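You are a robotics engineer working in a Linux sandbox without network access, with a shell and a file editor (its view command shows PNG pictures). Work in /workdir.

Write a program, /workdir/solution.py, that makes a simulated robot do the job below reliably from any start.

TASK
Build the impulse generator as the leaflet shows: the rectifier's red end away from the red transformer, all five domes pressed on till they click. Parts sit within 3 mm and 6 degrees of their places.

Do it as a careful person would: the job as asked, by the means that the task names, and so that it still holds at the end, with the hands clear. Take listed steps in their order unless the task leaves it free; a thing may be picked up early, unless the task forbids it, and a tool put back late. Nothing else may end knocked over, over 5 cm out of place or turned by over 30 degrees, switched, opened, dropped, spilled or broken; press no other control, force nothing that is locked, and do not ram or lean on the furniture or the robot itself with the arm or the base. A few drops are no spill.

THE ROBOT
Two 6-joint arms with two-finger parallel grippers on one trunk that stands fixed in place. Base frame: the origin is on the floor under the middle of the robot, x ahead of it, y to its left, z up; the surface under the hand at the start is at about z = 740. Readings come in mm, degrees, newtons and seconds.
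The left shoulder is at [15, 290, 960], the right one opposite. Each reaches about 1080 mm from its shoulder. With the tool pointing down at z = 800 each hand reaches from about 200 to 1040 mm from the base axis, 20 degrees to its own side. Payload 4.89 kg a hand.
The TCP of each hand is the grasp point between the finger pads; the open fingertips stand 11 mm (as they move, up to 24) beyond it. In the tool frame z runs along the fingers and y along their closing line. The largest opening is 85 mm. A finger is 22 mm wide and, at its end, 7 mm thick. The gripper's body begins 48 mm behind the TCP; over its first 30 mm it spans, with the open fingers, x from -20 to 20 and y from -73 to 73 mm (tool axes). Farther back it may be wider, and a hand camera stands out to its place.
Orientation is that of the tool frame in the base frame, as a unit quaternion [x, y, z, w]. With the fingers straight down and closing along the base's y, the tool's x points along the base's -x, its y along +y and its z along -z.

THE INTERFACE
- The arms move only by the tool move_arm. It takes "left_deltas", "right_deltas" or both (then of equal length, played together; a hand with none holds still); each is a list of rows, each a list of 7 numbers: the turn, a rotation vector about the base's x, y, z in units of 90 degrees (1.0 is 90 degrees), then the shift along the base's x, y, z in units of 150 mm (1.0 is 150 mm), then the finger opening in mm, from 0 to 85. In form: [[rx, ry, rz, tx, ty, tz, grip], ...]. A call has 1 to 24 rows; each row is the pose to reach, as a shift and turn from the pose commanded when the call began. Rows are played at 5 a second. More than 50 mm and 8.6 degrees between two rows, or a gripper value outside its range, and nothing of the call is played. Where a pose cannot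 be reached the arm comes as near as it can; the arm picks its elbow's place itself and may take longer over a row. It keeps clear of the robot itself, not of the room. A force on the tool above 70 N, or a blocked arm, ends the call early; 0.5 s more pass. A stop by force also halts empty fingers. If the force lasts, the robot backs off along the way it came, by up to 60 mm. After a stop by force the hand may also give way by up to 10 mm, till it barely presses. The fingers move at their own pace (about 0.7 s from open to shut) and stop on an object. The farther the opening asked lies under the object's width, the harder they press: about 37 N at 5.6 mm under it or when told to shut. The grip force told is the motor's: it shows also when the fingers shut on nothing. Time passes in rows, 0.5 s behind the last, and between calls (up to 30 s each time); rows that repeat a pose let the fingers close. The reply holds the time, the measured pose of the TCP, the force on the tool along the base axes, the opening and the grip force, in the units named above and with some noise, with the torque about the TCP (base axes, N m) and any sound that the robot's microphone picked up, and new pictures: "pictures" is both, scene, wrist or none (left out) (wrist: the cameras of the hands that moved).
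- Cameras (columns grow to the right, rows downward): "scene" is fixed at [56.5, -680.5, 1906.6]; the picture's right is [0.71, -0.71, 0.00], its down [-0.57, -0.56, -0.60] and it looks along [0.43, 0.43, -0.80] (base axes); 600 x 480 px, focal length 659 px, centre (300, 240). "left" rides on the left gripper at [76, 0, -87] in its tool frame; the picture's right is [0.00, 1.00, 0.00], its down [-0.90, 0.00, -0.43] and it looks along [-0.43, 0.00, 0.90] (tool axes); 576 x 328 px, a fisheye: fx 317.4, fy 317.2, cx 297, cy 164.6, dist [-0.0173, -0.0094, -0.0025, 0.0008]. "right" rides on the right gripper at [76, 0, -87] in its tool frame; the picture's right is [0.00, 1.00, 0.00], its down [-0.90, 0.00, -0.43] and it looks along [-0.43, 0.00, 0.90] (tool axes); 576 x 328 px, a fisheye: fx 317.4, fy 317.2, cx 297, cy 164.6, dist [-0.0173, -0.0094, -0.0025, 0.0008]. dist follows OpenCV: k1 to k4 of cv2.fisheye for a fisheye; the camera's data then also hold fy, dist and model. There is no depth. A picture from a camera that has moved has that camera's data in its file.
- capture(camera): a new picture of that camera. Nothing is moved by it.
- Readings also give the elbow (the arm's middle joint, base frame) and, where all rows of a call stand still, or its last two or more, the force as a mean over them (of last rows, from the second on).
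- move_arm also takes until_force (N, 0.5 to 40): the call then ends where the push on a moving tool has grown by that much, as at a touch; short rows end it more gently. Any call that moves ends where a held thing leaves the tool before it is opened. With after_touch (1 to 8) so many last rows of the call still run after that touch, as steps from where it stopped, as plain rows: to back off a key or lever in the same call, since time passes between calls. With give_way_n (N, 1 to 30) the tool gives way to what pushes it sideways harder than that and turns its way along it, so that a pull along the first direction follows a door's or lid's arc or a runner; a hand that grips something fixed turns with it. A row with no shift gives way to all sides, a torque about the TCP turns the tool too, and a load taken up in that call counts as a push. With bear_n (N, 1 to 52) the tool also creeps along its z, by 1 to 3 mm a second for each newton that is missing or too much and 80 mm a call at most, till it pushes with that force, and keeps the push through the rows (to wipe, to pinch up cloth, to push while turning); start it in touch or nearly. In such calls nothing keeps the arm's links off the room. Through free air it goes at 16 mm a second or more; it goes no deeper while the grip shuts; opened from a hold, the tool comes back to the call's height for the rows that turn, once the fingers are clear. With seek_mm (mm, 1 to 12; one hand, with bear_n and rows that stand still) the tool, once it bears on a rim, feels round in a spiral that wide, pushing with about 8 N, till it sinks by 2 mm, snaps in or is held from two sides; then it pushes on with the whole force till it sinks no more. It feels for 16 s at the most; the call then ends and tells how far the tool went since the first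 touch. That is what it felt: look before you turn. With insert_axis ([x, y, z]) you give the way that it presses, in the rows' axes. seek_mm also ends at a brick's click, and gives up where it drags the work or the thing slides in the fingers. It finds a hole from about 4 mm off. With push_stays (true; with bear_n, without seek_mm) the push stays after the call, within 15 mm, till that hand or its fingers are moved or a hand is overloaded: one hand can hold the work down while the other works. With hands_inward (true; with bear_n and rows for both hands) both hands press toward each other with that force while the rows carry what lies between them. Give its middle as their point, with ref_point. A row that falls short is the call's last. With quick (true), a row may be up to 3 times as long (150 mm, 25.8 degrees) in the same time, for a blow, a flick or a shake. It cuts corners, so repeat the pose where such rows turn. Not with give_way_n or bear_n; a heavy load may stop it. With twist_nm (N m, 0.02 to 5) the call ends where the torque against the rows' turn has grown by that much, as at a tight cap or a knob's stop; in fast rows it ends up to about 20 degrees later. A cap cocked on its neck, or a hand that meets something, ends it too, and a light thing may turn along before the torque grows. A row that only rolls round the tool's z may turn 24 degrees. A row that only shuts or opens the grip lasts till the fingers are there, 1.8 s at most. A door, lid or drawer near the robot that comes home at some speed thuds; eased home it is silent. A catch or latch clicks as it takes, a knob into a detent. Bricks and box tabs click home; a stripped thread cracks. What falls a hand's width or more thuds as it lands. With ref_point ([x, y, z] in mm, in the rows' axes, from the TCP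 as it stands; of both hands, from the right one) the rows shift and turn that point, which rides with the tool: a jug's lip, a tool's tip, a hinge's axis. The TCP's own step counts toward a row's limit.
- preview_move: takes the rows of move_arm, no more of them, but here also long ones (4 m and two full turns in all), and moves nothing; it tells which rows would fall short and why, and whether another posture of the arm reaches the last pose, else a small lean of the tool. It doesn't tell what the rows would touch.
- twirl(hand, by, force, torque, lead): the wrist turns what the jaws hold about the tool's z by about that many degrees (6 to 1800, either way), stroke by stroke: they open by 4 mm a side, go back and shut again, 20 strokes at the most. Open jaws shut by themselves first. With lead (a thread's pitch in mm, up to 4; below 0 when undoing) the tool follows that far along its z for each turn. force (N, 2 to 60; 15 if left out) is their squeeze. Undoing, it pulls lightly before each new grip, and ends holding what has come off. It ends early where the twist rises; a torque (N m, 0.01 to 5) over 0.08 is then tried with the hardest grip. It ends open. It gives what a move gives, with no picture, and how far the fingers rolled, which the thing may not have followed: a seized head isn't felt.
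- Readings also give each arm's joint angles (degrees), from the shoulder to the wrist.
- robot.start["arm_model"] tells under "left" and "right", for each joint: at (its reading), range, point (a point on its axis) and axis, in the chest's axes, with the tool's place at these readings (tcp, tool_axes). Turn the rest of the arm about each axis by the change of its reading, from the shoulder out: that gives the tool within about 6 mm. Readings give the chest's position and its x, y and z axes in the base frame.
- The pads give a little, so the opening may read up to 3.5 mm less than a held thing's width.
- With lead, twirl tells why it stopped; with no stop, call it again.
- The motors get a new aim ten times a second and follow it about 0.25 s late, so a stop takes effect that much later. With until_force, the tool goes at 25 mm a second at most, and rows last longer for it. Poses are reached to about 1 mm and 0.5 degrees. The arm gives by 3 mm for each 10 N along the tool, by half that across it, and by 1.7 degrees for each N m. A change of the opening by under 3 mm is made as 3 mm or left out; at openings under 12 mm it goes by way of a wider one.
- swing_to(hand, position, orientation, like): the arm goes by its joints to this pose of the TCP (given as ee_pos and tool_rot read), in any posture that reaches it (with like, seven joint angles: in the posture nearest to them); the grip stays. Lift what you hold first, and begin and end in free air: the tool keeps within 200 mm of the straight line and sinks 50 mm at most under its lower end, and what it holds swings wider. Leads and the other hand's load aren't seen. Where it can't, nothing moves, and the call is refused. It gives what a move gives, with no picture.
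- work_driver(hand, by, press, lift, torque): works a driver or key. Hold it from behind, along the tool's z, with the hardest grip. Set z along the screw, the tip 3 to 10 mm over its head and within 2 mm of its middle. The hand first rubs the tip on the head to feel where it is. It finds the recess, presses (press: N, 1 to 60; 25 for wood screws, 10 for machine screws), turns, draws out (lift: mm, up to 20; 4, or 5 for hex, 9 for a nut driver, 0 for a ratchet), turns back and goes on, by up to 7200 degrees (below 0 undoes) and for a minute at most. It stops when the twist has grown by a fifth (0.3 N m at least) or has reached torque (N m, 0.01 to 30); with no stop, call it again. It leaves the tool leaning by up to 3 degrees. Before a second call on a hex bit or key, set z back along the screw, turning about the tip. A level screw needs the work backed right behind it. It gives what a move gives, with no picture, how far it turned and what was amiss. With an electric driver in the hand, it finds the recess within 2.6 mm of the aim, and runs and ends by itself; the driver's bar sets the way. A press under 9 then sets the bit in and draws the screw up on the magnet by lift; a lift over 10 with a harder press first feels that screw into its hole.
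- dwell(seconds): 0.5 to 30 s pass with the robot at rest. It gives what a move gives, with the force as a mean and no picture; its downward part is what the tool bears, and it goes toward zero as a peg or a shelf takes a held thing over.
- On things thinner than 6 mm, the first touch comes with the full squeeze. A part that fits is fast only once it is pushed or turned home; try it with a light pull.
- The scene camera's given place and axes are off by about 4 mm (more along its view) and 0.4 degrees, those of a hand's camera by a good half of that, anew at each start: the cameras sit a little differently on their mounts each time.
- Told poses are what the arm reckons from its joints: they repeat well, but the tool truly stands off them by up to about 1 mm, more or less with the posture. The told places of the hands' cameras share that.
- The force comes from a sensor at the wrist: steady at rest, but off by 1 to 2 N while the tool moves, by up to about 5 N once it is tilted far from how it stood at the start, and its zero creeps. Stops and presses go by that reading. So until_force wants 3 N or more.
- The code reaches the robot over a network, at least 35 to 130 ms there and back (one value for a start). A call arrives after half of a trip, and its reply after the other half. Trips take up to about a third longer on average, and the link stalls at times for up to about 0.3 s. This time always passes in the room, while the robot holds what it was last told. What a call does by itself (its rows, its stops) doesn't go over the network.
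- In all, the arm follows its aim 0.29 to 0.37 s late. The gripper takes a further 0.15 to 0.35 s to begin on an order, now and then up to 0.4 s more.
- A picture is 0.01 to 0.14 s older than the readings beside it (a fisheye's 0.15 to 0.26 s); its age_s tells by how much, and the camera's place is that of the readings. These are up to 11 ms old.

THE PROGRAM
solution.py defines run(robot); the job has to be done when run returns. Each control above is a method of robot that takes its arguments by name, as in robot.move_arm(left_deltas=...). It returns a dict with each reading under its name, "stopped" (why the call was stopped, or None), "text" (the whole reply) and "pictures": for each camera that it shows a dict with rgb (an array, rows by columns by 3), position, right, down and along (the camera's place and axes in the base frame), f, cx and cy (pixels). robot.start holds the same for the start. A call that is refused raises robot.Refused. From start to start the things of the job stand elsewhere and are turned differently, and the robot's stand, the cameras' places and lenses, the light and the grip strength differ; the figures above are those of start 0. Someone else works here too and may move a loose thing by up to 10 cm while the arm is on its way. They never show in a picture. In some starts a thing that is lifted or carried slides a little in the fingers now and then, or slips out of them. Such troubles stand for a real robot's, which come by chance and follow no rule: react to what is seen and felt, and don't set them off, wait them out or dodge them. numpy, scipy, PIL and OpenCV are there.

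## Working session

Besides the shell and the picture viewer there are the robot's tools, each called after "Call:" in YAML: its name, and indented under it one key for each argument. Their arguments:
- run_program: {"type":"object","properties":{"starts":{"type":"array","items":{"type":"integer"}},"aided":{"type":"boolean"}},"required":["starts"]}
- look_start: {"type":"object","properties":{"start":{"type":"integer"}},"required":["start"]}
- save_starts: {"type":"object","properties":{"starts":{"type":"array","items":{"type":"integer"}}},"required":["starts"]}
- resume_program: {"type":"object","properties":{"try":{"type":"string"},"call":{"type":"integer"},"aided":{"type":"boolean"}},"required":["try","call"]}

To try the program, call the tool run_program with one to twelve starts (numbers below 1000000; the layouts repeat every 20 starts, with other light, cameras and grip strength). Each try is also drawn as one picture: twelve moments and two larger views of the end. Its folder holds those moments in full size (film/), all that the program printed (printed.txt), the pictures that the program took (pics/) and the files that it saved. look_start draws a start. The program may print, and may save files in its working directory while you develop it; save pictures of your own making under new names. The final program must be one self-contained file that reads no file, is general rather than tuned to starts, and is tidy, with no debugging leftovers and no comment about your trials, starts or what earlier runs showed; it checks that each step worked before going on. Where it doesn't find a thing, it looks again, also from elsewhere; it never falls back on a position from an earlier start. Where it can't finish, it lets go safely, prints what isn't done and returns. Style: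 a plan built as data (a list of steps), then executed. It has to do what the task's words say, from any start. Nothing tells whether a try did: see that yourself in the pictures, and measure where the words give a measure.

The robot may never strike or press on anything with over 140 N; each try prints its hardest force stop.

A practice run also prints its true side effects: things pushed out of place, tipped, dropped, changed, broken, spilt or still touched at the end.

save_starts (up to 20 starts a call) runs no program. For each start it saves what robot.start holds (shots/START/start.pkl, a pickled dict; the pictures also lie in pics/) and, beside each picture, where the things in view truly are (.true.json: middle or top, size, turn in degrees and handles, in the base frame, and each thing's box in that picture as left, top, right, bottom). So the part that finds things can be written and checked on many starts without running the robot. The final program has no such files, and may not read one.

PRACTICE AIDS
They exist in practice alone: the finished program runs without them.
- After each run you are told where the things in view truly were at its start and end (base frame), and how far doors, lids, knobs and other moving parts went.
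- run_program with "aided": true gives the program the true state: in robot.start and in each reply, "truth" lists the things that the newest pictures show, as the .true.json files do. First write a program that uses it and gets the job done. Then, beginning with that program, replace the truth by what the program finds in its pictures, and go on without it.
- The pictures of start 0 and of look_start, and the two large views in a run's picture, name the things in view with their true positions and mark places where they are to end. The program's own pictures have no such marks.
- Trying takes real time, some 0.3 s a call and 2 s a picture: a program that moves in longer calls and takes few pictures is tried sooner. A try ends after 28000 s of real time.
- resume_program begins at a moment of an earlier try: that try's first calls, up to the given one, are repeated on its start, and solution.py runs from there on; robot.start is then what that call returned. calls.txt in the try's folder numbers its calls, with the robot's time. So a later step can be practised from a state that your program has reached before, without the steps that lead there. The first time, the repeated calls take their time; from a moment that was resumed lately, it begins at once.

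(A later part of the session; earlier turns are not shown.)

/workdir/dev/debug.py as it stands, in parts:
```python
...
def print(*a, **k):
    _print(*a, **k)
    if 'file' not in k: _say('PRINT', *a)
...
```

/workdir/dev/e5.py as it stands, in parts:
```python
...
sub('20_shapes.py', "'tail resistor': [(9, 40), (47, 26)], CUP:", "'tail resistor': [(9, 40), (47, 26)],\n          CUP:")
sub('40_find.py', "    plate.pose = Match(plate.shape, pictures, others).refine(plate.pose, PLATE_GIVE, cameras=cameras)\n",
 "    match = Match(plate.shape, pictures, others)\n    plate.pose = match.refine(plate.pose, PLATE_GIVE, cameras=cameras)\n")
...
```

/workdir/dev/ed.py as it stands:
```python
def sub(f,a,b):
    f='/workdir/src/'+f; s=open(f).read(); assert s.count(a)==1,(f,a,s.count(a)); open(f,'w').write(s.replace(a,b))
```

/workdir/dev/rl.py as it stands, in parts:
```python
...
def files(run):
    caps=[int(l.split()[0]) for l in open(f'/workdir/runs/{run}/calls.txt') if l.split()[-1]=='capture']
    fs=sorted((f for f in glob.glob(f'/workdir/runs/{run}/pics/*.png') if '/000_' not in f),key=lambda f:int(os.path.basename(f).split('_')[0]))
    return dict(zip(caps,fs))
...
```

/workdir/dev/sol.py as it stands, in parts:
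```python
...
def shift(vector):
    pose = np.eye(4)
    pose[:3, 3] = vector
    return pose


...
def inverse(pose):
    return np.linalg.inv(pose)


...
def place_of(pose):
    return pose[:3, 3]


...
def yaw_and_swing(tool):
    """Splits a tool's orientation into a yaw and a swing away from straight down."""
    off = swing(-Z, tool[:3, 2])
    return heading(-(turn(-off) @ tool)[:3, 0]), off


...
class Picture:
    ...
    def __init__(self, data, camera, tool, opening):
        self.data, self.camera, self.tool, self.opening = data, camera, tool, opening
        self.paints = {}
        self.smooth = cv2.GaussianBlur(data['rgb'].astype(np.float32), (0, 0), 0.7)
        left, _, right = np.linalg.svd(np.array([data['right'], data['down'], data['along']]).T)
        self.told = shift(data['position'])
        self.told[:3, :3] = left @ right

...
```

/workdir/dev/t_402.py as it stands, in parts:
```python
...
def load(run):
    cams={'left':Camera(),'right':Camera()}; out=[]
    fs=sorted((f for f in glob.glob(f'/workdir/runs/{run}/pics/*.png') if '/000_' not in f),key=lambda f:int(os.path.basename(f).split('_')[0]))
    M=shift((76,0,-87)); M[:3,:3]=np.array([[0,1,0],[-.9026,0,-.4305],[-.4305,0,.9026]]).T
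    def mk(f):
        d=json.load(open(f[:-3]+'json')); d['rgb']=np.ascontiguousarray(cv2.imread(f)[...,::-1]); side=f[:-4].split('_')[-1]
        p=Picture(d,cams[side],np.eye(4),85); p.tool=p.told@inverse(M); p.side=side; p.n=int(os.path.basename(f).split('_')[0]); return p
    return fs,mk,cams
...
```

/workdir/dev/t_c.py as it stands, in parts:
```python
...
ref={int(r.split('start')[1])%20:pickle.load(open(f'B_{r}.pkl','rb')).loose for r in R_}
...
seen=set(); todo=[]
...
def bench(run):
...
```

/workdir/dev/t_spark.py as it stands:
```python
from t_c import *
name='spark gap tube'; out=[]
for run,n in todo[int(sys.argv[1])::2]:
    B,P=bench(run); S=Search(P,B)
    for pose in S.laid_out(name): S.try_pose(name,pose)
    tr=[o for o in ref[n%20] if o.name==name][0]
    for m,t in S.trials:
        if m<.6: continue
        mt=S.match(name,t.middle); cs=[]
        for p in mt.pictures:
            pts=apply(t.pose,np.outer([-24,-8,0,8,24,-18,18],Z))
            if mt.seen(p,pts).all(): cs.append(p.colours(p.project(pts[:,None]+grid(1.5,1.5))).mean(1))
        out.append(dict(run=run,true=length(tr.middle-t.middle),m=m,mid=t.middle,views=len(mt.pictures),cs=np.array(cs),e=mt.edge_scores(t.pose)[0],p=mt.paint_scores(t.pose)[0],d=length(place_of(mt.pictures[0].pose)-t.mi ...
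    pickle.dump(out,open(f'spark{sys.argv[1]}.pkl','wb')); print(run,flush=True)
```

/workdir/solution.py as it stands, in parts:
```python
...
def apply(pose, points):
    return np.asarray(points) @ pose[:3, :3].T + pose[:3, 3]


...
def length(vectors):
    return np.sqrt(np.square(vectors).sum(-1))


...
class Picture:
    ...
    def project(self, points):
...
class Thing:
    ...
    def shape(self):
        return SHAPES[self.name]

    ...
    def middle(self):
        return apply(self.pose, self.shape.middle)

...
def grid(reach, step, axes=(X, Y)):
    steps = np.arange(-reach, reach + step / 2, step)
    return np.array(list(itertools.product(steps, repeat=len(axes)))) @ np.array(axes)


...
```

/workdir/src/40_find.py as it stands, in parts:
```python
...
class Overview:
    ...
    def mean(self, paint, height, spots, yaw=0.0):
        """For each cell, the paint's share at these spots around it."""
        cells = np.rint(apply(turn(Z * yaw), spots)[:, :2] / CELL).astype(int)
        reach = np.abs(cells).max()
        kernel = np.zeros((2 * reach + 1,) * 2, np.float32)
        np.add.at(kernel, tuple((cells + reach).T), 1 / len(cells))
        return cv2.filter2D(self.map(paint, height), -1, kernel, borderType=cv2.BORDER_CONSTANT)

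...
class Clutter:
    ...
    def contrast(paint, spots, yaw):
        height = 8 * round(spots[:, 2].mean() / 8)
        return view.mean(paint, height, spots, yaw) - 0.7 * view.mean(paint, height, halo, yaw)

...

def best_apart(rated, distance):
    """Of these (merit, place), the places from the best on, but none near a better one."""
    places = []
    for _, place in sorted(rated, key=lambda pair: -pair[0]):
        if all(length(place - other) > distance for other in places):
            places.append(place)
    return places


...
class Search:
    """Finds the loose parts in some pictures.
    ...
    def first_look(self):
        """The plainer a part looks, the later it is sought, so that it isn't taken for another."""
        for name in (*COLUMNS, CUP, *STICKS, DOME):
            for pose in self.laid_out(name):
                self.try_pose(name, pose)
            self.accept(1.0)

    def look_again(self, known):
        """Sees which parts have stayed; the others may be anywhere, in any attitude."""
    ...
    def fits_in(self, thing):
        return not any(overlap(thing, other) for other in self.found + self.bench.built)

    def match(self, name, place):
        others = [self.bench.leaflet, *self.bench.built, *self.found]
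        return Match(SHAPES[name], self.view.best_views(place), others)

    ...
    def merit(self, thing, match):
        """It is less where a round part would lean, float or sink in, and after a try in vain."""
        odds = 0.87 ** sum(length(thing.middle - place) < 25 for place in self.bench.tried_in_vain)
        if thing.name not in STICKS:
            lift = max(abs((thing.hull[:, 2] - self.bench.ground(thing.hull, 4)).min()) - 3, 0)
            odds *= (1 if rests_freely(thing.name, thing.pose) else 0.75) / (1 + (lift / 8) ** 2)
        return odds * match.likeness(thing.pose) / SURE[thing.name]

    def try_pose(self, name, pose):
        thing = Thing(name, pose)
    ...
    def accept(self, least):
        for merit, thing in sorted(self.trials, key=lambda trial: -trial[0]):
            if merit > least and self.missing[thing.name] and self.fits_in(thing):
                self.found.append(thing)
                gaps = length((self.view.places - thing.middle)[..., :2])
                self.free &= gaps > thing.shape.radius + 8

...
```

View /workdir/pics/m.png

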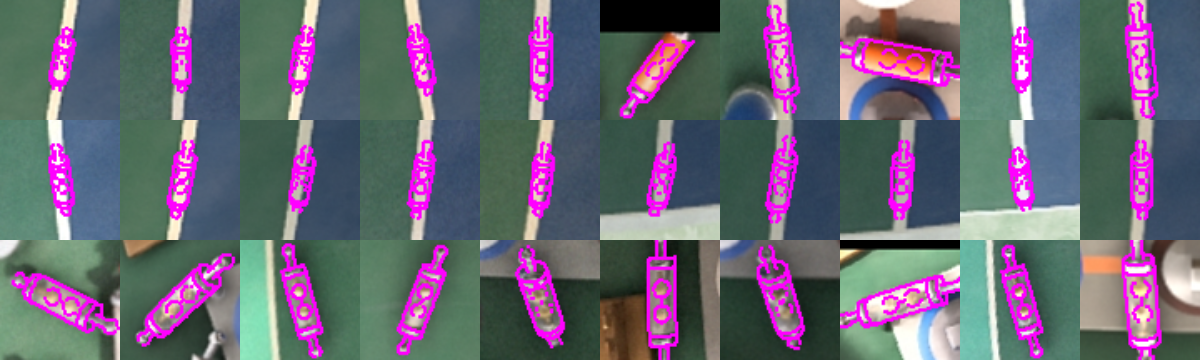

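```bash
pkill -f t_spark.py; cd /workdir/dev; python - <<'E'
from ed import sub
sub('40_find.py','''def best_apart(rated, distance):
''','''def brass_contrast(pose, match):
    """How much yellower the spark gap's balls look than its caps; a pale rim has no contrast."""
    spots, contrasts = apply(pose, np.outer((-8, 8, -24, 24), Z)), []
    for picture in match.pictures:
        if match.seen(picture, spots).all():
            colours = picture.colours(picture.project(spots[:, None] + grid(1.5, 1.5)))
            red, green, blue = colours.mean(1).T + 4
            contrasts.append(np.log((red + green) / blue) @ (0.5, 0.5, -0.5, -0.5))
    return np.mean(contrasts or [0.1])


def best_apart(rated, distance):
''')
sub('40_find.py','''        """It is less where a round part would lean, float or sink in, and after a try in vain."""
''','''        """It is less after a try in vain and where a part would lean, float or lack its brass."""
''')
sub('40_find.py','''/ (1 + (lift / 8) ** 2)
''','''/ (1 + (lift / 8) ** 2)
        elif thing.shape.inside:
            odds *= np.interp(brass_contrast(thing.pose, match), (0, 0.15), (0.4, 1))
''')
E
cd /workdir; bash dev/mk.sh final; python dev/lint.py; awk 'length>100' src/*.py; cd dev; cat > t_first2.py <<'E'
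from t_c import *
L=[('033_start464',464),('033_start454',454),('033_start450',450),('030_start441',441)]
for run,n in L[int(sys.argv[1])::2]:
    B,P=bench(run); S=Search(P,B); S.first_look(); S.accept(.72)
    true=lambda t:any(o.name==t.name and length(o.middle-t.middle)<14 for o in ref[n%20])
    d=lambda m,t:(t.name[:6],t.middle.round().astype(int).tolist(),round(float(m),2))
    mine=[(m,t) for m,t in S.trials if any(t is f for f in S.found)]
    false=sorted(((m,t) for m,t in S.trials if S.fits_in(t)),key=lambda x:-x[0])[:2]
    print(run,len(S.found),'odd',[d(*x) for x in mine if not true(x[1])],[d(*x) for x in mine if x[1].name[:2] in('sp','bl','ta')],'false',[d(*x) for x in false],flush=True)
    known=[t for t in S.found if t.name[:2]!='sp']
    S=Search(P[:12],B); S.look_again(known); S.accept(.72); print('  again',len(S.found),[t.name for t in S.found if not true(t)],flush=True)
E
(OMP_NUM_THREADS=1 python t_first2.py 0 > g0.txt 2>&1 &) ; OMP_NUM_THREADS=1 timeout 400 python t_first2.py 1 > g1.txt 2>&1; sleep 12; cat g0.txt g1.txt; cd ..; cp solution.py dev/final_i.py; cp -r src dev/src_034
```

```text
unused globals set()
unused methods set()
unused attrs set()
033_start464 18 odd [] [('blue c', [673, 389, 787], 1.68), ('tail r', [556, 208, 787], 1.44), ('spark ', [795, -246, 765], 1.06)] false [('tail r', [1016, -436, 787], 0.76), ('corona', [1073, -446, 752], 0.66)]
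  again 18 []
033_start450 18 odd [] [('blue c', [387, 228, 787], 1.69), ('tail r', [593, 359, 787], 1.3), ('spark ', [606, -45, 762], 1.06)] false [('blue c', [1018, 468, 787], 0.69), ('corona', [1084, -446, 752], 0.59)]
033_start454 18 odd [] [('blue c', [826, 474, 787], 1.61), ('tail r', [891, 354, 787], 1.44), ('spark ', [703, 49, 761], 1.31)] false [('blue c', [842, 588, 787], 0.69), ('corona', [1077, -396, 752], 0.68)]
  again 18 []
030_start441 18 odd [] [('blue c', [952, 157, 787], 1.65), ('tail r', [521, 213, 787], 1.4), ('spark ', [557, -387, 749], 1.23)] false [('rectif', [780, -43, 755], 0.56), ('blue c', [1009, 331, 787], 0.53)]
  again 18 []
```

Call:
run_program:
  starts: [470,456,457,458,460,461,462,463,465,466]

```text
start 470: the program ran to its end; ended at 1216 s after 515 calls; force stops 0; side effects: none; picture: runs/034_start470/film.png
truly, at the start (base frame, mm): support insulator middle [786.0, 220.0, 787.0], turned 97.0 degrees; blue capacitor middle [387.0, 228.0, 787.0], turned 102.0 degrees; tail resistor middle [593.0, 360.0, 787.0], turned 58.0 degrees; yellow capacitor middle [370.0, 329.0, 787.0], turned 66.0 degrees; connecting cup middle [408.0, 125.0, 757.0], turned 97.0 degrees; connecting cup middle [613.0, 257.0, 757.0], turned -4.0 degrees; connecting cup middle [474.0, 303.0, 757.0], turned -174.0 degrees; connecting cup middle [372.0, 3.0, 757.0], turned 118.0 degrees; connecting cup middle [477.0, 233.0, 757.0], turned -84.0 degrees; rectifier stick middle [541.0, 64.0, 763.0], turned -100.0 degrees; green resistor middle [587.0, -261.0, 757.0], turned 151.0 degrees; spark gap tube middle [605.0, -44.0, 763.0], turned -154.0 degrees; orange resistor middle [354.0, -255.0, 749.0], turned -120.0 degrees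; corona dome middle [656.0, -154.0, 752.0], turned -177.0 degrees; corona dome middle [428.0, -339.0, 752.0], turned 85.0 degrees; corona dome middle [756.0, -354.0, 752.0], turned -81.0 degrees
truly, at the end (base frame, mm): support insulator middle [595.0, 10.0, 807.0], turned 90.0 degrees; blue capacitor middle [595.0, -95.0, 807.0], turned 90.0 degrees; tail resistor middle [490.0, -95.0, 807.0], turned 1.0 degrees; yellow capacitor middle [490.0, 10.0, 807.0], turned -1.0 degrees; connecting cup middle [595.0, 115.0, 862.0], turned 90.0 degrees; connecting cup middle [490.0, 10.0, 862.0], turned 0.0 degrees; connecting cup middle [490.0, -95.0, 862.0], turned 179.0 degrees; connecting cup middle [595.0, 10.0, 862.0], turned 92.0 degrees; connecting cup middle [595.0, -95.0, 862.0], turned -91.0 degrees; rectifier stick middle [595.0, 61.0, 864.0], turned -90.0 degrees; green resistor middle [596.0, -43.0, 864.0], turned -90.0 degrees; spark gap tube middle [543.0, -96.0, 864.0], turned -180.0 degrees; orange resistor middle [490.0, -43.0, 864.0], turned -90.0 degrees; corona dome middle [490.0, 10.0, 883.0], turned -127.0 degrees; corona dome middle [595.0, 115.0, 883.0], turned -174.0 degrees; corona dome middle [490.0, -95.0, 883.0], turned -52.0 degrees
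fit the connecting cup at yellow: the fingers missed the connecting cup
The impulse generator is built.

start 456: the program ran to its end; ended at 2577 s after 1067 calls; force stops 0; side effects: imp cross0 on the floor; picture: runs/034_start456/film.png
truly, at the start (base frame, mm): support insulator middle [587.0, 403.0, 787.0], turned -161.0 degrees; blue capacitor middle [479.0, 309.0, 787.0], turned 133.0 degrees; tail resistor middle [679.0, 292.0, 787.0], turned 153.0 degrees; yellow capacitor middle [643.0, 215.0, 787.0], turned -120.0 degrees; connecting cup middle [464.0, 233.0, 757.0], turned -1.0 degrees; connecting cup middle [674.0, 409.0, 757.0], turned 66.0 degrees; connecting cup middle [732.0, 18.0, 757.0], turned -37.0 degrees; connecting cup middle [440.0, 431.0, 757.0], turned 130.0 degrees; connecting cup middle [456.0, 155.0, 757.0], turned -168.0 degrees; rectifier stick middle [428.0, -251.0, 749.0], turned 71.0 degrees; green resistor middle [431.0, 0.0, 749.0], turned -163.0 degrees; spark gap tube middle [629.0, -135.0, 763.0], turned -25.0 degrees; orange resistor middle [424.0, -74.0, 749.0], turned 146.0 degrees; corona dome middle [752.0, -350.0, 752.0], turned 24.0 degrees; corona dome middle [668.0, -351.0, 752.0], turned 128.0 degrees; corona dome middle [547.0, -379.0, 752.0], turned -121.0 degrees
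truly, at the end (base frame, mm): support insulator middle [645.0, 10.0, 807.0], turned 180.0 degrees; blue capacitor middle [645.0, -95.0, 807.0], turned 91.0 degrees; tail resistor middle [540.0, -95.0, 807.0], turned 89.0 degrees; yellow capacitor middle [540.0, 10.0, 807.0], turned 179.0 degrees; connecting cup middle [645.0, -95.0, 862.0], turned -1.0 degrees; connecting cup middle [540.0, -95.0, 862.0], turned 2.0 degrees; connecting cup middle [540.0, 10.0, 862.0], turned 0.0 degrees; connecting cup middle [645.0, 115.0, 862.0], turned 88.0 degrees; connecting cup middle [645.0, 10.0, 862.0], turned -180.0 degrees; rectifier stick middle [333.0, -182.0, 9.0], turned 21.0 degrees; green resistor middle [431.0, 0.0, 749.0], turned -163.0 degrees; spark gap tube middle [491.0, -323.0, 749.0], turned 0.0 degrees; orange resistor middle [424.0, -74.0, 749.0], turned 146.0 degrees; corona dome middle [752.0, -350.0, 752.0], turned 24.0 degrees; corona dome middle [668.0, -351.0, 752.0], turned 128.0 degrees; corona dome middle [547.0, -379.0, 752.0], turned -121.0 degrees
fit the yellow capacitor at yellow: the left arm was stopped: stopped in row 7 (left hand): the held thing left the tool; the commanded pose is now the measured one
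fit the yellow capacitor at yellow: the left arm was stopped: stopped in row 10 (left hand): the held thing left the tool; the commanded pose is now the measured one
fit the rectifier stick at red and brown: the left arm was stopped: stopped in row 8 (left hand): the held thing left the tool; the commanded pose is now the measured one
fit the rectifier stick at red and brown: no rectifier stick is to be seen
fit the rectifier stick at red and brown: no rectifier stick is to be seen
fit the rectifier stick at red and brown: no rectifier stick is to be seen
fit the rectifier stick at red and brown: no rectifier stick is to be seen
fit the rectifier stick at red and brown: no rectifier stick is to be seen
fit the rectifier stick at red and brown: no rectifier stick is to be seen
fit the rectifier stick at red and brown: no rectifier stick is to be seen
fit the rectifier stick at red and brown: no rectifier stick is to be seen
fit the rectifier stick at red and brown: no rectifier stick is to be seen
Stopping: the step was tried ten times. Not done:
  fit the rectifier stick at red and brown
  fit the green resistor at brown and blue
  fit the spark gap tube at blue and white
  fit the orange resistor at white and yellow
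  fit the corona dome at red
  press the corona dome at red
  fit the corona dome at brown
  press the corona dome at brown
  fit the corona dome at blue
  press the corona dome at blue
  fit the corona dome at white
  press the corona dome at white
  fit the corona dome at yellow
  press the corona dome at yellow

start 457: the program ran to its end; ended at 2844 s after 879 calls; force stops 0; side effects: none; picture: runs/034_start457/film.png
truly, at the start (base frame, mm): support insulator middle [538.0, 75.0, 787.0], turned -65.0 degrees; blue capacitor middle [928.0, 373.0, 787.0], turned 3.0 degrees; tail resistor middle [520.0, 363.0, 787.0], turned -151.0 degrees; yellow capacitor middle [620.0, 194.0, 787.0], turned 8.0 degrees; connecting cup middle [833.0, 268.0, 757.0], turned -116.0 degrees; connecting cup middle [535.0, 187.0, 757.0], turned 61.0 degrees; connecting cup middle [642.0, 296.0, 757.0], turned -149.0 degrees; connecting cup middle [733.0, 292.0, 757.0], turned -22.0 degrees; connecting cup middle [690.0, 372.0, 757.0], turned -18.0 degrees; rectifier stick middle [585.0, -79.0, 758.0], turned -26.0 degrees; green resistor middle [509.0, -190.0, 749.0], turned 107.0 degrees; spark gap tube middle [763.0, -77.0, 763.0], turned -178.0 degrees; orange resistor middle [894.0, -288.0, 749.0], turned -163.0 degrees; corona dome middle [808.0, -396.0, 752.0], turned -35.0 degrees; corona dome middle [543.0, -354.0, 752.0], turned -81.0 degrees; corona dome middle [622.0, -424.0, 752.0], turned 76.0 degrees
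truly, at the end (base frame, mm): support insulator middle [745.0, -40.0, 807.0], turned -89.0 degrees; blue capacitor middle [745.0, -145.0, 807.0], turned -90.0 degrees; tail resistor middle [640.0, -145.0, 807.0], turned 179.0 degrees; yellow capacitor middle [640.0, -40.0, 807.0], turned -1.0 degrees; connecting cup middle [640.0, -145.0, 862.0], turned -180.0 degrees; connecting cup middle [148.0, -113.0, 63.0], turned -45.0 degrees; connecting cup middle [745.0, 65.0, 862.0], turned -179.0 degrees; connecting cup middle [745.0, -145.0, 862.0], turned -90.0 degrees; connecting cup middle [745.0, -40.0, 862.0], turned -91.0 degrees; rectifier stick middle [585.0, -79.0, 758.0], turned -26.0 degrees; green resistor middle [509.0, -190.0, 749.0], turned 107.0 degrees; spark gap tube middle [711.0, -408.0, 749.0], turned 150.0 degrees; orange resistor middle [894.0, -288.0, 749.0], turned -163.0 degrees; corona dome middle [808.0, -396.0, 752.0], turned -35.0 degrees; corona dome middle [543.0, -354.0, 752.0], turned -81.0 degrees; corona dome middle [622.0, -424.0, 752.0], turned 76.0 degrees
fit the connecting cup at brown: the right arm was stopped: stopped in row 17 (right hand): the held thing left the tool; the commanded pose is now the measured one
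fit the connecting cup at brown: the connecting cup is not where it was
fit the connecting cup at yellow: no connecting cup is to be seen
fit the connecting cup at yellow: no connecting cup is to be seen
fit the connecting cup at yellow: no connecting cup is to be seen
fit the connecting cup at yellow: no connecting cup is to be seen
fit the connecting cup at yellow: no connecting cup is to be seen
fit the connecting cup at yellow: the connecting cup is not where it was
fit the connecting cup at yellow: no connecting cup is to be seen
fit the connecting cup at yellow: no connecting cup is to be seen
fit the connecting cup at yellow: no connecting cup is to be seen
fit the connecting cup at yellow: no connecting cup is to be seen
Stopping: the step was tried ten times. Not done:
  fit the connecting cup at yellow
  fit the rectifier stick at red and brown
  fit the green resistor at brown and blue
  fit the spark gap tube at blue and white
  fit the orange resistor at white and yellow
  fit the corona dome at red
  press the corona dome at red
  fit the corona dome at brown
  press the corona dome at brown
  fit the corona dome at blue
  press the corona dome at blue
  fit the corona dome at white
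  press the corona dome at white
  fit the corona dome at yellow
  press the corona dome at yellow

start 458: the program ran to its end; ended at 1781 s after 721 calls; force stops 0; side effects: none; picture: runs/034_start458/film.png
truly, at the start (base frame, mm): support insulator middle [753.0, 386.0, 787.0], turned -131.0 degrees; blue capacitor middle [383.0, 402.0, 787.0], turned 29.0 degrees; tail resistor middle [588.0, 340.0, 787.0], turned 52.0 degrees; yellow capacitor middle [675.0, 338.0, 787.0], turned -100.0 degrees; connecting cup middle [453.0, 268.0, 757.0], turned 154.0 degrees; connecting cup middle [476.0, 387.0, 757.0], turned -30.0 degrees; connecting cup middle [462.0, 183.0, 757.0], turned 28.0 degrees; connecting cup middle [373.0, 78.0, 757.0], turned -113.0 degrees; connecting cup middle [392.0, 153.0, 757.0], turned -100.0 degrees; rectifier stick middle [532.0, 98.0, 763.0], turned -134.0 degrees; green resistor middle [521.0, -23.0, 763.0], turned 84.0 degrees; spark gap tube middle [417.0, -14.0, 749.0], turned 80.0 degrees; orange resistor middle [735.0, -306.0, 749.0], turned 18.0 degrees; corona dome middle [374.0, -123.0, 752.0], turned -116.0 degrees; corona dome middle [828.0, -264.0, 752.0], turned 88.0 degrees; corona dome middle [490.0, -360.0, 752.0], turned 138.0 degrees
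truly, at the end (base frame, mm): support insulator middle [595.0, 10.0, 807.0], turned -179.0 degrees; blue capacitor middle [595.0, -95.0, 807.0], turned 0.0 degrees; tail resistor middle [490.0, -95.0, 807.0], turned 2.0 degrees; yellow capacitor middle [490.0, 10.0, 807.0], turned -91.0 degrees; connecting cup middle [490.0, -95.0, 862.0], turned 90.0 degrees; connecting cup middle [595.0, -95.0, 862.0], turned -91.0 degrees; connecting cup middle [490.0, 9.0, 862.0], turned -2.0 degrees; connecting cup middle [595.0, 10.0, 862.0], turned -91.0 degrees; connecting cup middle [595.0, 115.0, 862.0], turned -90.0 degrees; rectifier stick middle [596.0, 62.0, 864.0], turned -90.0 degrees; green resistor middle [595.0, -42.0, 864.0], turned 90.0 degrees; spark gap tube middle [542.0, -95.0, 864.0], turned 0.0 degrees; orange resistor middle [490.0, -42.0, 864.0], turned 90.0 degrees; corona dome middle [595.0, -95.0, 883.0], turned -111.0 degrees; corona dome middle [490.0, -95.0, 883.0], turned 118.0 degrees; corona dome middle [595.0, 115.0, 883.0], turned 178.0 degrees
fit the connecting cup at brown: the left arm was stopped: stopped in row 6 (left hand): the held thing left the tool; the commanded pose is now the measured one
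fit the rectifier stick at red and brown: the fingers missed the rectifier stick
fit the corona dome at red: the right arm was stopped: stopped in row 24 (right hand): the held thing left the tool; the commanded pose is now the measured one
fit the corona dome at blue: the left arm was stopped: stopped in row 9 (left hand): the held thing left the tool; the commanded pose is now the measured one
The impulse generator is built.

start 460: the program ran to its end; ended at 1021 s after 452 calls; force stops 0; side effects: none; picture: runs/034_start460/film.png
truly, at the start (base frame, mm): support insulator middle [746.0, 159.0, 787.0], turned 122.0 degrees; blue capacitor middle [521.0, 191.0, 787.0], turned 29.0 degrees; tail resistor middle [785.0, 237.0, 787.0], turned -88.0 degrees; yellow capacitor middle [821.0, 334.0, 787.0], turned -12.0 degrees; connecting cup middle [657.0, 87.0, 757.0], turned -98.0 degrees; connecting cup middle [558.0, 105.0, 757.0], turned 65.0 degrees; connecting cup middle [896.0, 208.0, 757.0], turned -145.0 degrees; connecting cup middle [589.0, 312.0, 757.0], turned 171.0 degrees; connecting cup middle [650.0, 187.0, 757.0], turned -57.0 degrees; rectifier stick middle [505.0, -324.0, 749.0], turned -87.0 degrees; green resistor middle [559.0, -26.0, 749.0], turned 64.0 degrees; spark gap tube middle [775.0, -233.0, 763.0], turned 170.0 degrees; orange resistor middle [611.0, -371.0, 749.0], turned -90.0 degrees; corona dome middle [708.0, -454.0, 752.0], turned 74.0 degrees; corona dome middle [549.0, -463.0, 752.0], turned 107.0 degrees; corona dome middle [584.0, -268.0, 752.0], turned 155.0 degrees
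truly, at the end (base frame, mm): support insulator middle [745.0, -90.0, 807.0], turned 91.0 degrees; blue capacitor middle [745.0, -195.0, 807.0], turned 0.0 degrees; tail resistor middle [640.0, -195.0, 807.0], turned -90.0 degrees; yellow capacitor middle [640.0, -90.0, 807.0], turned -90.0 degrees; connecting cup middle [745.0, -195.0, 862.0], turned -180.0 degrees; connecting cup middle [745.0, -90.0, 862.0], turned 1.0 degrees; connecting cup middle [640.0, -90.0, 862.0], turned -177.0 degrees; connecting cup middle [640.0, -195.0, 862.0], turned 89.0 degrees; connecting cup middle [745.0, 15.0, 862.0], turned -89.0 degrees; rectifier stick middle [745.0, -38.0, 864.0], turned -90.0 degrees; green resistor middle [745.0, -142.0, 864.0], turned 90.0 degrees; spark gap tube middle [693.0, -195.0, 864.0], turned -180.0 degrees; orange resistor middle [641.0, -142.0, 864.0], turned 90.0 degrees; corona dome middle [745.0, -195.0, 883.0], turned 134.0 degrees; corona dome middle [745.0, 15.0, 883.0], turned 147.0 degrees; corona dome middle [640.0, -195.0, 883.0], turned -175.0 degrees
The impulse generator is built.

start 461: the program ran to its end; ended at 1048 s after 456 calls; force stops 0; side effects: none; picture: runs/034_start461/film.png
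truly, at the start (base frame, mm): support insulator middle [844.0, -95.0, 787.0], turned 37.0 degrees; blue capacitor middle [951.0, 158.0, 787.0], turned 50.0 degrees; tail resistor middle [521.0, 214.0, 787.0], turned -70.0 degrees; yellow capacitor middle [782.0, 41.0, 787.0], turned -127.0 degrees; connecting cup middle [764.0, 192.0, 757.0], turned 77.0 degrees; connecting cup middle [662.0, 143.0, 757.0], turned -26.0 degrees; connecting cup middle [534.0, 51.0, 757.0], turned 47.0 degrees; connecting cup middle [565.0, 140.0, 757.0], turned 97.0 degrees; connecting cup middle [661.0, 61.0, 757.0], turned 153.0 degrees; rectifier stick middle [768.0, -535.0, 749.0], turned 70.0 degrees; green resistor middle [638.0, -554.0, 749.0], turned -31.0 degrees; spark gap tube middle [557.0, -386.0, 749.0], turned -131.0 degrees; orange resistor middle [696.0, -239.0, 763.0], turned -78.0 degrees; corona dome middle [882.0, -486.0, 752.0], turned 2.0 degrees; corona dome middle [831.0, -255.0, 752.0], turned -140.0 degrees; corona dome middle [892.0, -419.0, 752.0], turned -12.0 degrees
truly, at the end (base frame, mm): support insulator middle [745.0, -140.0, 807.0], turned 0.0 degrees; blue capacitor middle [745.0, -245.0, 807.0], turned 0.0 degrees; tail resistor middle [640.0, -245.0, 807.0], turned -89.0 degrees; yellow capacitor middle [640.0, -140.0, 807.0], turned 180.0 degrees; connecting cup middle [640.0, -140.0, 862.0], turned 89.0 degrees; connecting cup middle [745.0, -246.0, 862.0], turned -90.0 degrees; connecting cup middle [640.0, -245.0, 862.0], turned 0.0 degrees; connecting cup middle [745.0, -35.0, 862.0], turned 90.0 degrees; connecting cup middle [745.0, -140.0, 862.0], turned 180.0 degrees; rectifier stick middle [745.0, -88.0, 864.0], turned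 -90.0 degrees; green resistor middle [745.0, -194.0, 864.0], turned 90.0 degrees; spark gap tube middle [693.0, -246.0, 864.0], turned 180.0 degrees; orange resistor middle [641.0, -192.0, 864.0], turned 90.0 degrees; corona dome middle [745.0, -246.0, 883.0], turned 82.0 degrees; corona dome middle [640.0, -140.0, 883.0], turned -141.0 degrees; corona dome middle [640.0, -245.0, 883.0], turned -8.0 degrees
The impulse generator is built.

start 462: the program ran to its end; ended at 1600 s after 656 calls; force stops 0; side effects: none; picture: runs/034_start462/film.png
truly, at the start (base frame, mm): support insulator middle [504.0, 311.0, 787.0], turned 62.0 degrees; blue capacitor middle [546.0, 224.0, 787.0], turned -112.0 degrees; tail resistor middle [434.0, 206.0, 787.0], turned 126.0 degrees; yellow capacitor middle [740.0, 367.0, 787.0], turned 41.0 degrees; connecting cup middle [443.0, -43.0, 757.0], turned 25.0 degrees; connecting cup middle [543.0, 146.0, 757.0], turned 143.0 degrees; connecting cup middle [691.0, 267.0, 757.0], turned -93.0 degrees; connecting cup middle [772.0, 206.0, 757.0], turned -53.0 degrees; connecting cup middle [433.0, 295.0, 757.0], turned -6.0 degrees; rectifier stick middle [582.0, -233.0, 763.0], turned 137.0 degrees; green resistor middle [421.0, -250.0, 749.0], turned 77.0 degrees; spark gap tube middle [509.0, -141.0, 763.0], turned -31.0 degrees; orange resistor middle [658.0, -478.0, 749.0], turned -84.0 degrees; corona dome middle [875.0, -417.0, 752.0], turned -32.0 degrees; corona dome middle [497.0, -449.0, 752.0], turned 172.0 degrees; corona dome middle [799.0, -433.0, 752.0], turned -127.0 degrees
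truly, at the end (base frame, mm): support insulator middle [645.0, -90.0, 807.0], turned 0.0 degrees; blue capacitor middle [645.0, -195.0, 807.0], turned -180.0 degrees; tail resistor middle [540.0, -195.0, 807.0], turned 90.0 degrees; yellow capacitor middle [540.0, -90.0, 807.0], turned 0.0 degrees; connecting cup middle [645.0, 15.0, 862.0], turned -1.0 degrees; connecting cup middle [645.0, -90.0, 862.0], turned 89.0 degrees; connecting cup middle [645.0, -196.0, 862.0], turned -89.0 degrees; connecting cup middle [540.0, -91.0, 862.0], turned 1.0 degrees; connecting cup middle [540.0, -196.0, 862.0], turned -91.0 degrees; rectifier stick middle [645.0, -38.0, 864.0], turned -90.0 degrees; green resistor middle [645.0, -143.0, 864.0], turned 90.0 degrees; spark gap tube middle [593.0, -196.0, 864.0], turned 0.0 degrees; orange resistor middle [591.0, -138.0, 763.0], turned -9.0 degrees; corona dome middle [875.0, -417.0, 752.0], turned -32.0 degrees; corona dome middle [497.0, -449.0, 752.0], turned 172.0 degrees; corona dome middle [799.0, -433.0, 752.0], turned -127.0 degrees
fit the connecting cup at brown: the fingers missed the connecting cup
fit the orange resistor at white and yellow: the right arm was stopped: stopped in row 3 (right hand): the held thing left the tool; the commanded pose is now the measured one
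fit the orange resistor at white and yellow: the orange resistor cannot be gripped
fit the orange resistor at white and yellow: the orange resistor cannot be gripped
fit the orange resistor at white and yellow: the orange resistor cannot be gripped
fit the orange resistor at white and yellow: the orange resistor cannot be gripped
fit the orange resistor at white and yellow: the orange resistor cannot be gripped
fit the orange resistor at white and yellow: the orange resistor cannot be gripped
fit the orange resistor at white and yellow: the orange resistor cannot be gripped
fit the orange resistor at white and yellow: the orange resistor cannot be gripped
fit the orange resistor at white and yellow: the orange resistor cannot be gripped
Stopping: the step was tried ten times. Not done:
  fit the orange resistor at white and yellow
  fit the corona dome at red
  press the corona dome at red
  fit the corona dome at brown
  press the corona dome at brown
  fit the corona dome at blue
  press the corona dome at blue
  fit the corona dome at white
  press the corona dome at white
  fit the corona dome at yellow
  press the corona dome at yellow

start 463: the program ran to its end; ended at 1259 s after 524 calls; force stops 0; side effects: none; picture: runs/034_start463/film.png
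truly, at the start (base frame, mm): support insulator middle [548.0, 124.0, 787.0], turned 92.0 degrees; blue capacitor middle [579.0, 249.0, 787.0], turned -101.0 degrees; tail resistor middle [373.0, 24.0, 787.0], turned -76.0 degrees; yellow capacitor middle [438.0, 184.0, 787.0], turned 108.0 degrees; connecting cup middle [389.0, -194.0, 757.0], turned 170.0 degrees; connecting cup middle [649.0, 53.0, 757.0], turned 167.0 degrees; connecting cup middle [477.0, 61.0, 757.0], turned 94.0 degrees; connecting cup middle [656.0, 175.0, 757.0], turned 109.0 degrees; connecting cup middle [457.0, 275.0, 757.0], turned -115.0 degrees; rectifier stick middle [553.0, -277.0, 763.0], turned 110.0 degrees; green resistor middle [624.0, -107.0, 763.0], turned 113.0 degrees; spark gap tube middle [555.0, -547.0, 749.0], turned -166.0 degrees; orange resistor middle [449.0, -405.0, 749.0], turned 88.0 degrees; corona dome middle [448.0, -514.0, 752.0], turned -37.0 degrees; corona dome middle [823.0, -453.0, 752.0], turned -84.0 degrees; corona dome middle [394.0, -363.0, 752.0], turned -143.0 degrees
truly, at the end (base frame, mm): support insulator middle [595.0, -140.0, 807.0], turned 91.0 degrees; blue capacitor middle [595.0, -245.0, 807.0], turned -179.0 degrees; tail resistor middle [490.0, -245.0, 807.0], turned -89.0 degrees; yellow capacitor middle [490.0, -140.0, 807.0], turned 90.0 degrees; connecting cup middle [595.0, -35.0, 862.0], turned 178.0 degrees; connecting cup middle [491.0, -140.0, 862.0], turned -180.0 degrees; connecting cup middle [595.0, -140.0, 862.0], turned 91.0 degrees; connecting cup middle [595.0, -245.0, 862.0], turned 89.0 degrees; connecting cup middle [490.0, -245.0, 862.0], turned 179.0 degrees; rectifier stick middle [595.0, -88.0, 864.0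], turned -90.0 degrees; green resistor middle [596.0, -193.0, 864.0], turned 90.0 degrees; spark gap tube middle [542.0, -245.0, 864.0], turned -180.0 degrees; orange resistor middle [491.0, -192.0, 864.0], turned -90.0 degrees; corona dome middle [595.0, -35.0, 883.0], turned 12.0 degrees; corona dome middle [595.0, -245.0, 883.0], turned -104.0 degrees; corona dome middle [490.0, -245.0, 883.0], turned -33.0 degrees
fit the support insulator at brown: the fingers missed the rectifier stick
The impulse generator is built.

start 465: the program ran to its end; ended at 1272 s after 521 calls; force stops 0; side effects: none; picture: runs/034_start465/film.png
truly, at the start (base frame, mm): support insulator middle [465.0, 179.0, 787.0], turned 154.0 degrees; blue capacitor middle [629.0, 176.0, 787.0], turned -110.0 degrees; tail resistor middle [602.0, 304.0, 787.0], turned 171.0 degrees; yellow capacitor middle [602.0, 89.0, 787.0], turned 32.0 degrees; connecting cup middle [373.0, 0.0, 757.0], turned 175.0 degrees; connecting cup middle [732.0, 207.0, 757.0], turned -19.0 degrees; connecting cup middle [435.0, 287.0, 757.0], turned -167.0 degrees; connecting cup middle [358.0, 141.0, 757.0], turned -178.0 degrees; connecting cup middle [545.0, 185.0, 757.0], turned 85.0 degrees; rectifier stick middle [653.0, -61.0, 759.0], turned -163.0 degrees; green resistor middle [519.0, -235.0, 763.0], turned -20.0 degrees; spark gap tube middle [616.0, -464.0, 749.0], turned -23.0 degrees; orange resistor middle [408.0, -300.0, 749.0], turned -47.0 degrees; corona dome middle [434.0, -385.0, 752.0], turned 155.0 degrees; corona dome middle [751.0, -385.0, 752.0], turned -17.0 degrees; corona dome middle [397.0, -460.0, 752.0], turned -93.0 degrees
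truly, at the end (base frame, mm): support insulator middle [595.0, -90.0, 807.0], turned 89.0 degrees; blue capacitor middle [595.0, -195.0, 807.0], turned 179.0 degrees; tail resistor middle [490.0, -195.0, 807.0], turned 88.0 degrees; yellow capacitor middle [490.0, -90.0, 807.0], turned -1.0 degrees; connecting cup middle [595.0, -195.0, 862.0], turned 180.0 degrees; connecting cup middle [490.0, -90.0, 862.0], turned -89.0 degrees; connecting cup middle [595.0, 15.0, 862.0], turned -179.0 degrees; connecting cup middle [595.0, -90.0, 862.0], turned -179.0 degrees; connecting cup middle [490.0, -195.0, 862.0], turned 88.0 degrees; rectifier stick middle [595.0, -37.0, 864.0], turned -90.0 degrees; green resistor middle [596.0, -142.0, 864.0], turned 90.0 degrees; spark gap tube middle [542.0, -195.0, 864.0], turned 0.0 degrees; orange resistor middle [491.0, -143.0, 864.0], turned 90.0 degrees; corona dome middle [490.0, -195.0, 883.0], turned -155.0 degrees; corona dome middle [595.0, -195.0, 883.0], turned 11.0 degrees; corona dome middle [490.0, -90.0, 883.0], turned -43.0 degrees
fit the connecting cup at red: the left arm was stopped: stopped in row 6 (left hand): the held thing left the tool; the commanded pose is now the measured one
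The impulse generator is built.

start 466: the program ran to its end; ended at 1859 s after 727 calls; force stops 0; side effects: none; picture: runs/034_start466/film.png
truly, at the start (base frame, mm): support insulator middle [488.0, 161.0, 787.0], turned 30.0 degrees; blue capacitor middle [640.0, 449.0, 787.0], turned -174.0 degrees; tail resistor middle [835.0, 403.0, 787.0], turned 110.0 degrees; yellow capacitor middle [774.0, 239.0, 787.0], turned -21.0 degrees; connecting cup middle [567.0, 390.0, 757.0], turned 129.0 degrees; connecting cup middle [656.0, 354.0, 757.0], turned 51.0 degrees; connecting cup middle [491.0, 282.0, 757.0], turned 9.0 degrees; connecting cup middle [480.0, 94.0, 757.0], turned -93.0 degrees; connecting cup middle [577.0, 239.0, 757.0], turned -121.0 degrees; rectifier stick middle [476.0, -68.0, 749.0], turned 113.0 degrees; green resistor middle [560.0, -228.0, 749.0], turned 82.0 degrees; spark gap tube middle [657.0, -134.0, 763.0], turned -124.0 degrees; orange resistor middle [734.0, -70.0, 763.0], turned 121.0 degrees; corona dome middle [793.0, -373.0, 752.0], turned -85.0 degrees; corona dome middle [505.0, -395.0, 752.0], turned 29.0 degrees; corona dome middle [608.0, -373.0, 752.0], turned 164.0 degrees
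truly, at the end (base frame, mm): support insulator middle [695.0, 10.0, 807.0], turned 0.0 degrees; blue capacitor middle [695.0, -95.0, 807.0], turned -180.0 degrees; tail resistor middle [590.0, -95.0, 807.0], turned 91.0 degrees; yellow capacitor middle [590.0, 10.0, 807.0], turned -91.0 degrees; connecting cup middle [695.0, 10.0, 862.0], turned 90.0 degrees; connecting cup middle [590.0, -95.0, 862.0], turned 0.0 degrees; connecting cup middle [695.0, 115.0, 862.0], turned 0.0 degrees; connecting cup middle [695.0, -95.0, 862.0], turned -90.0 degrees; connecting cup middle [590.0, 10.0, 862.0], turned 178.0 degrees; rectifier stick middle [696.0, 62.0, 864.0], turned -90.0 degrees; green resistor middle [695.0, -44.0, 864.0], turned 90.0 degrees; spark gap tube middle [644.0, -95.0, 864.0], turned 180.0 degrees; orange resistor middle [590.0, -42.0, 864.0], turned 90.0 degrees; corona dome middle [695.0, -95.0, 883.0], turned -36.0 degrees; corona dome middle [590.0, 10.0, 883.0], turned -160.0 degrees; corona dome middle [695.0, 10.0, 883.0], turned -127.0 degrees
fit the rectifier stick at red and brown: the left arm was stopped: stopped in row 6 (left hand): the held thing left the tool; the commanded pose is now the measured one
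fit the spark gap tube at blue and white: the fingers missed the spark gap tube
fit the corona dome at red: the right arm was stopped: stopped in row 4 (right hand): the held thing left the tool; the commanded pose is now the measured one
fit the corona dome at red: the left arm was stopped: stopped in row 7 (left hand): the held thing left the tool; the commanded pose is now the measured one
The impulse generator is built.
```

```bash
cd /workdir/dev; cat > t_457.py <<'E'
from t_402 import *
import sys
for run in ('034_start456','034_start457','034_start462'):
    fs,mk,cams=load(run); out=[]
    calls=open(f'/workdir/runs/{run}/calls.txt').read().splitlines()
    for f in fs[18:]:
        d=json.load(open(f[:-3]+'json')); 
        told=shift(d['position']); told[:3,:3]=np.array([d['right'],d['down'],d['along']]).T
        M=shift((76,0,-87)); M[:3,:3]=np.array([[0,1,0],[-.9026,0,-.4305],[-.4305,0,.9026]]).T
        t=told@inverse(M); n=os.path.basename(f)
        if t[2,3]>1040:
            if not out or not out[-1].startswith('S'): out.append('S'+n.split('_')[0])
        else: out.append(n.split('_')[0]+n.split('_')[1][0]+str(place_of(t).round().astype(int).tolist()).replace(' ','')+str(round(yaw_and_swing(t)[0])))
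    print(run,' '.join(out))
E
python t_457.py
```

```text
034_start456 056l[439,431,901]0 060l[674,409,901]0 064r[635,-138,885]64 066r[626,-141,885]-26 075r[490,-317,812]0 084r[490,-316,885]0 087l[588,403,886]0 096l[669,2,881]-19 105l[645,10,901]-19 107l[480,310,886]10 116l[667,-107,881]-28 124l[645,-96,900]-31 127l[679,292,887]10 135l[555,-116,881]-54 144l[540,-96,902]-55 146l[644,216,886]10 S157 186l[646,218,901]0 190l[645,217,887]10 S200 229l[614,209,902]0 233l[614,209,886]10 240l[557,-9,880]-48 248l[540,10,901]-50 251l[439,432,886]20 259l[669,106,919]-21 268l[646,114,939]-21 270l[456,155,886]-20 279l[666,-4,919]-31 287l[645,9,939]-31 289l[465,233,886]-20 298l[669,-105,919]-20 306l[645,-95,939]-20 308l[674,409,886]20 318l[559,-114,919]-44 325l[558,-113,919]-44 332l[559,-113,919]-45 340l[558,-113,919]-44 347l[559,-113,918]-44 354l[558,-114,918]-44 361l[558,-113,918]-44 369l[559,-112,918]-44 377l[541,-96,939]-51 379l[733,18,886]-40 386l[566,8,922]-3 395l[542,10,942]-2 397l[429,-252,886]-18 399l[428,-252,886]-108 S409
034_start457 054r[764,-59,885]92 056r[782,-75,884]2 067r[727,-414,810]-30 076r[726,-415,884]-30 079r[538,76,885]40 087r[768,-32,880]18 097r[744,-40,899]16 100l[930,375,886]20 109l[753,-169,881]-73 118l[747,-145,901]-73 120l[521,364,886]0 130l[664,-158,882]-30 139l[642,-145,902]-30 141l[622,195,886]-20 149l[664,-52,881]-29 157l[642,-40,902]-29 160l[643,297,886]10 168l[771,57,919]-19 177l[746,66,940]-20 180r[534,187,884]60 S191 220l[647,72,902]0 223l[769,6,901]0 227r[644,44,884]-27 229r[644,41,885]63 S234 262l[896,172,956]0 265l[649,39,902]0 268r[761,5,900]60 S272 299r[764,11,899]60 303l[643,44,902]0 307l[692,374,886]30 315l[765,-57,919]-43 323l[747,-40,939]-43 326l[735,294,886]20 334l[764,-163,920]-48 342l[746,-145,941]-48 345l[835,271,886]10 353l[657,-165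,918]-53 361l[641,-145,939]-54 S367 394l[646,41,901]0 397r[693,-166,900]0 S400 428l[642,36,901]0 431r[689,-164,900]0 S434 461l[644,68,901]0 465r[765,6,900]60 468l[645,28,901]0 S471 498r[760,9,900]60 S502 528l[899,174,956]0 532l[642,45,901]0 535r[758,-96,899]60 S538 565l[644,71,902]0 568l[644,27,901]0 S572 598l[647,72,901]0 S602 628r[767,9,899]60 631l[642,68,902]0 S635 661l[643,66,901]0 664r[764,4,900]60 667l[888,176,956]0 671l[666,-95,926]1 673l[649,-84,886]-89 S678 704l[646,43,901]0 S708 734l[715,7,902]0 S737 764l[644,70,901]0 767r[656,-78,899]0 770r[764,5,899]60 S774 800l[643,41,902]0 803r[760,8,900]60 S806 833r[759,-94,899]60 836r[758,10,900]60 S839 866r[761,6,899]60 869l[891,175,956]0 872l[643,28,901]0 875l[867,98,956]0 S878 905l[647,72,901]0 908r[766,10,900]60 S911 938r[766,8,899]60 941l[646,35,901]0
034_start462 056l[582,-233,886]46 059l[583,-234,886]-43 069l[692,179,811]-30 079l[692,180,886]-30 081l[507,-142,886]-121 084l[510,-142,886]-31 092l[444,47,812]-60 102l[443,47,886]-60 104l[504,310,886]20 114l[664,-108,882]-43 123l[645,-92,900]-42 127r[545,224,885]60 136r[669,-194,880]-1 144r[667,-197,880]-4 152r[643,-194,900]-8 155r[432,206,884]50 163r[563,-188,879]15 171r[538,-194,900]14 175l[741,367,886]10 185l[562,-103,882]-30 193l[539,-91,904]-33 197r[442,-43,884]40 205r[668,21,916]14 213r[644,15,937]14 217l[773,206,886]0 S228 256l[847,143,956]0 259l[542,20,902]0 262r[515,-148,900]0 266r[541,146,884]60 273r[668,-87,917]6 282r[644,-89,938]6 285l[692,267,886]-20 293l[670,-201,919]-16 301l[670,-203,925]-16 308l[670,-203,925]-16 316l[646,-197,945]-12 319l[434,295,886]20 327l[550,-218,919]-64 335l[539,-197,939]-64 339l[847,143,886]-90 350l[560,-105,922]-34 358l[539,-91,942]-34 361r[694,183,884]-120 363r[692,184,884]-30 372r[579,-28,925]90 380r[644,-38,946]90 383l[422,-251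,886]-12 385l[421,-251,887]-103 392l[709,-153,927]-90 400l[644,-144,946]-90 402l[447,51,886]30 404l[446,50,886]-60 412l[603,-132,926]0 420l[592,-196,947]0 423r[657,-478,885]6 425r[659,-478,885]-84 435r[473,-135,926]89 S441 468r[538,-143,900]60 471r[591,-137,899]0 S475 501r[539,-143,899]60 S505 531r[538,-143,899]60 S535 561r[538,-143,900]60 S565 591r[538,-143,899]60 S595 621r[538,-143,900]60 S625 651r[539,-143,900]60 S654 681r[538,-143,900]60 S684 711r[538,-143,900]60
```

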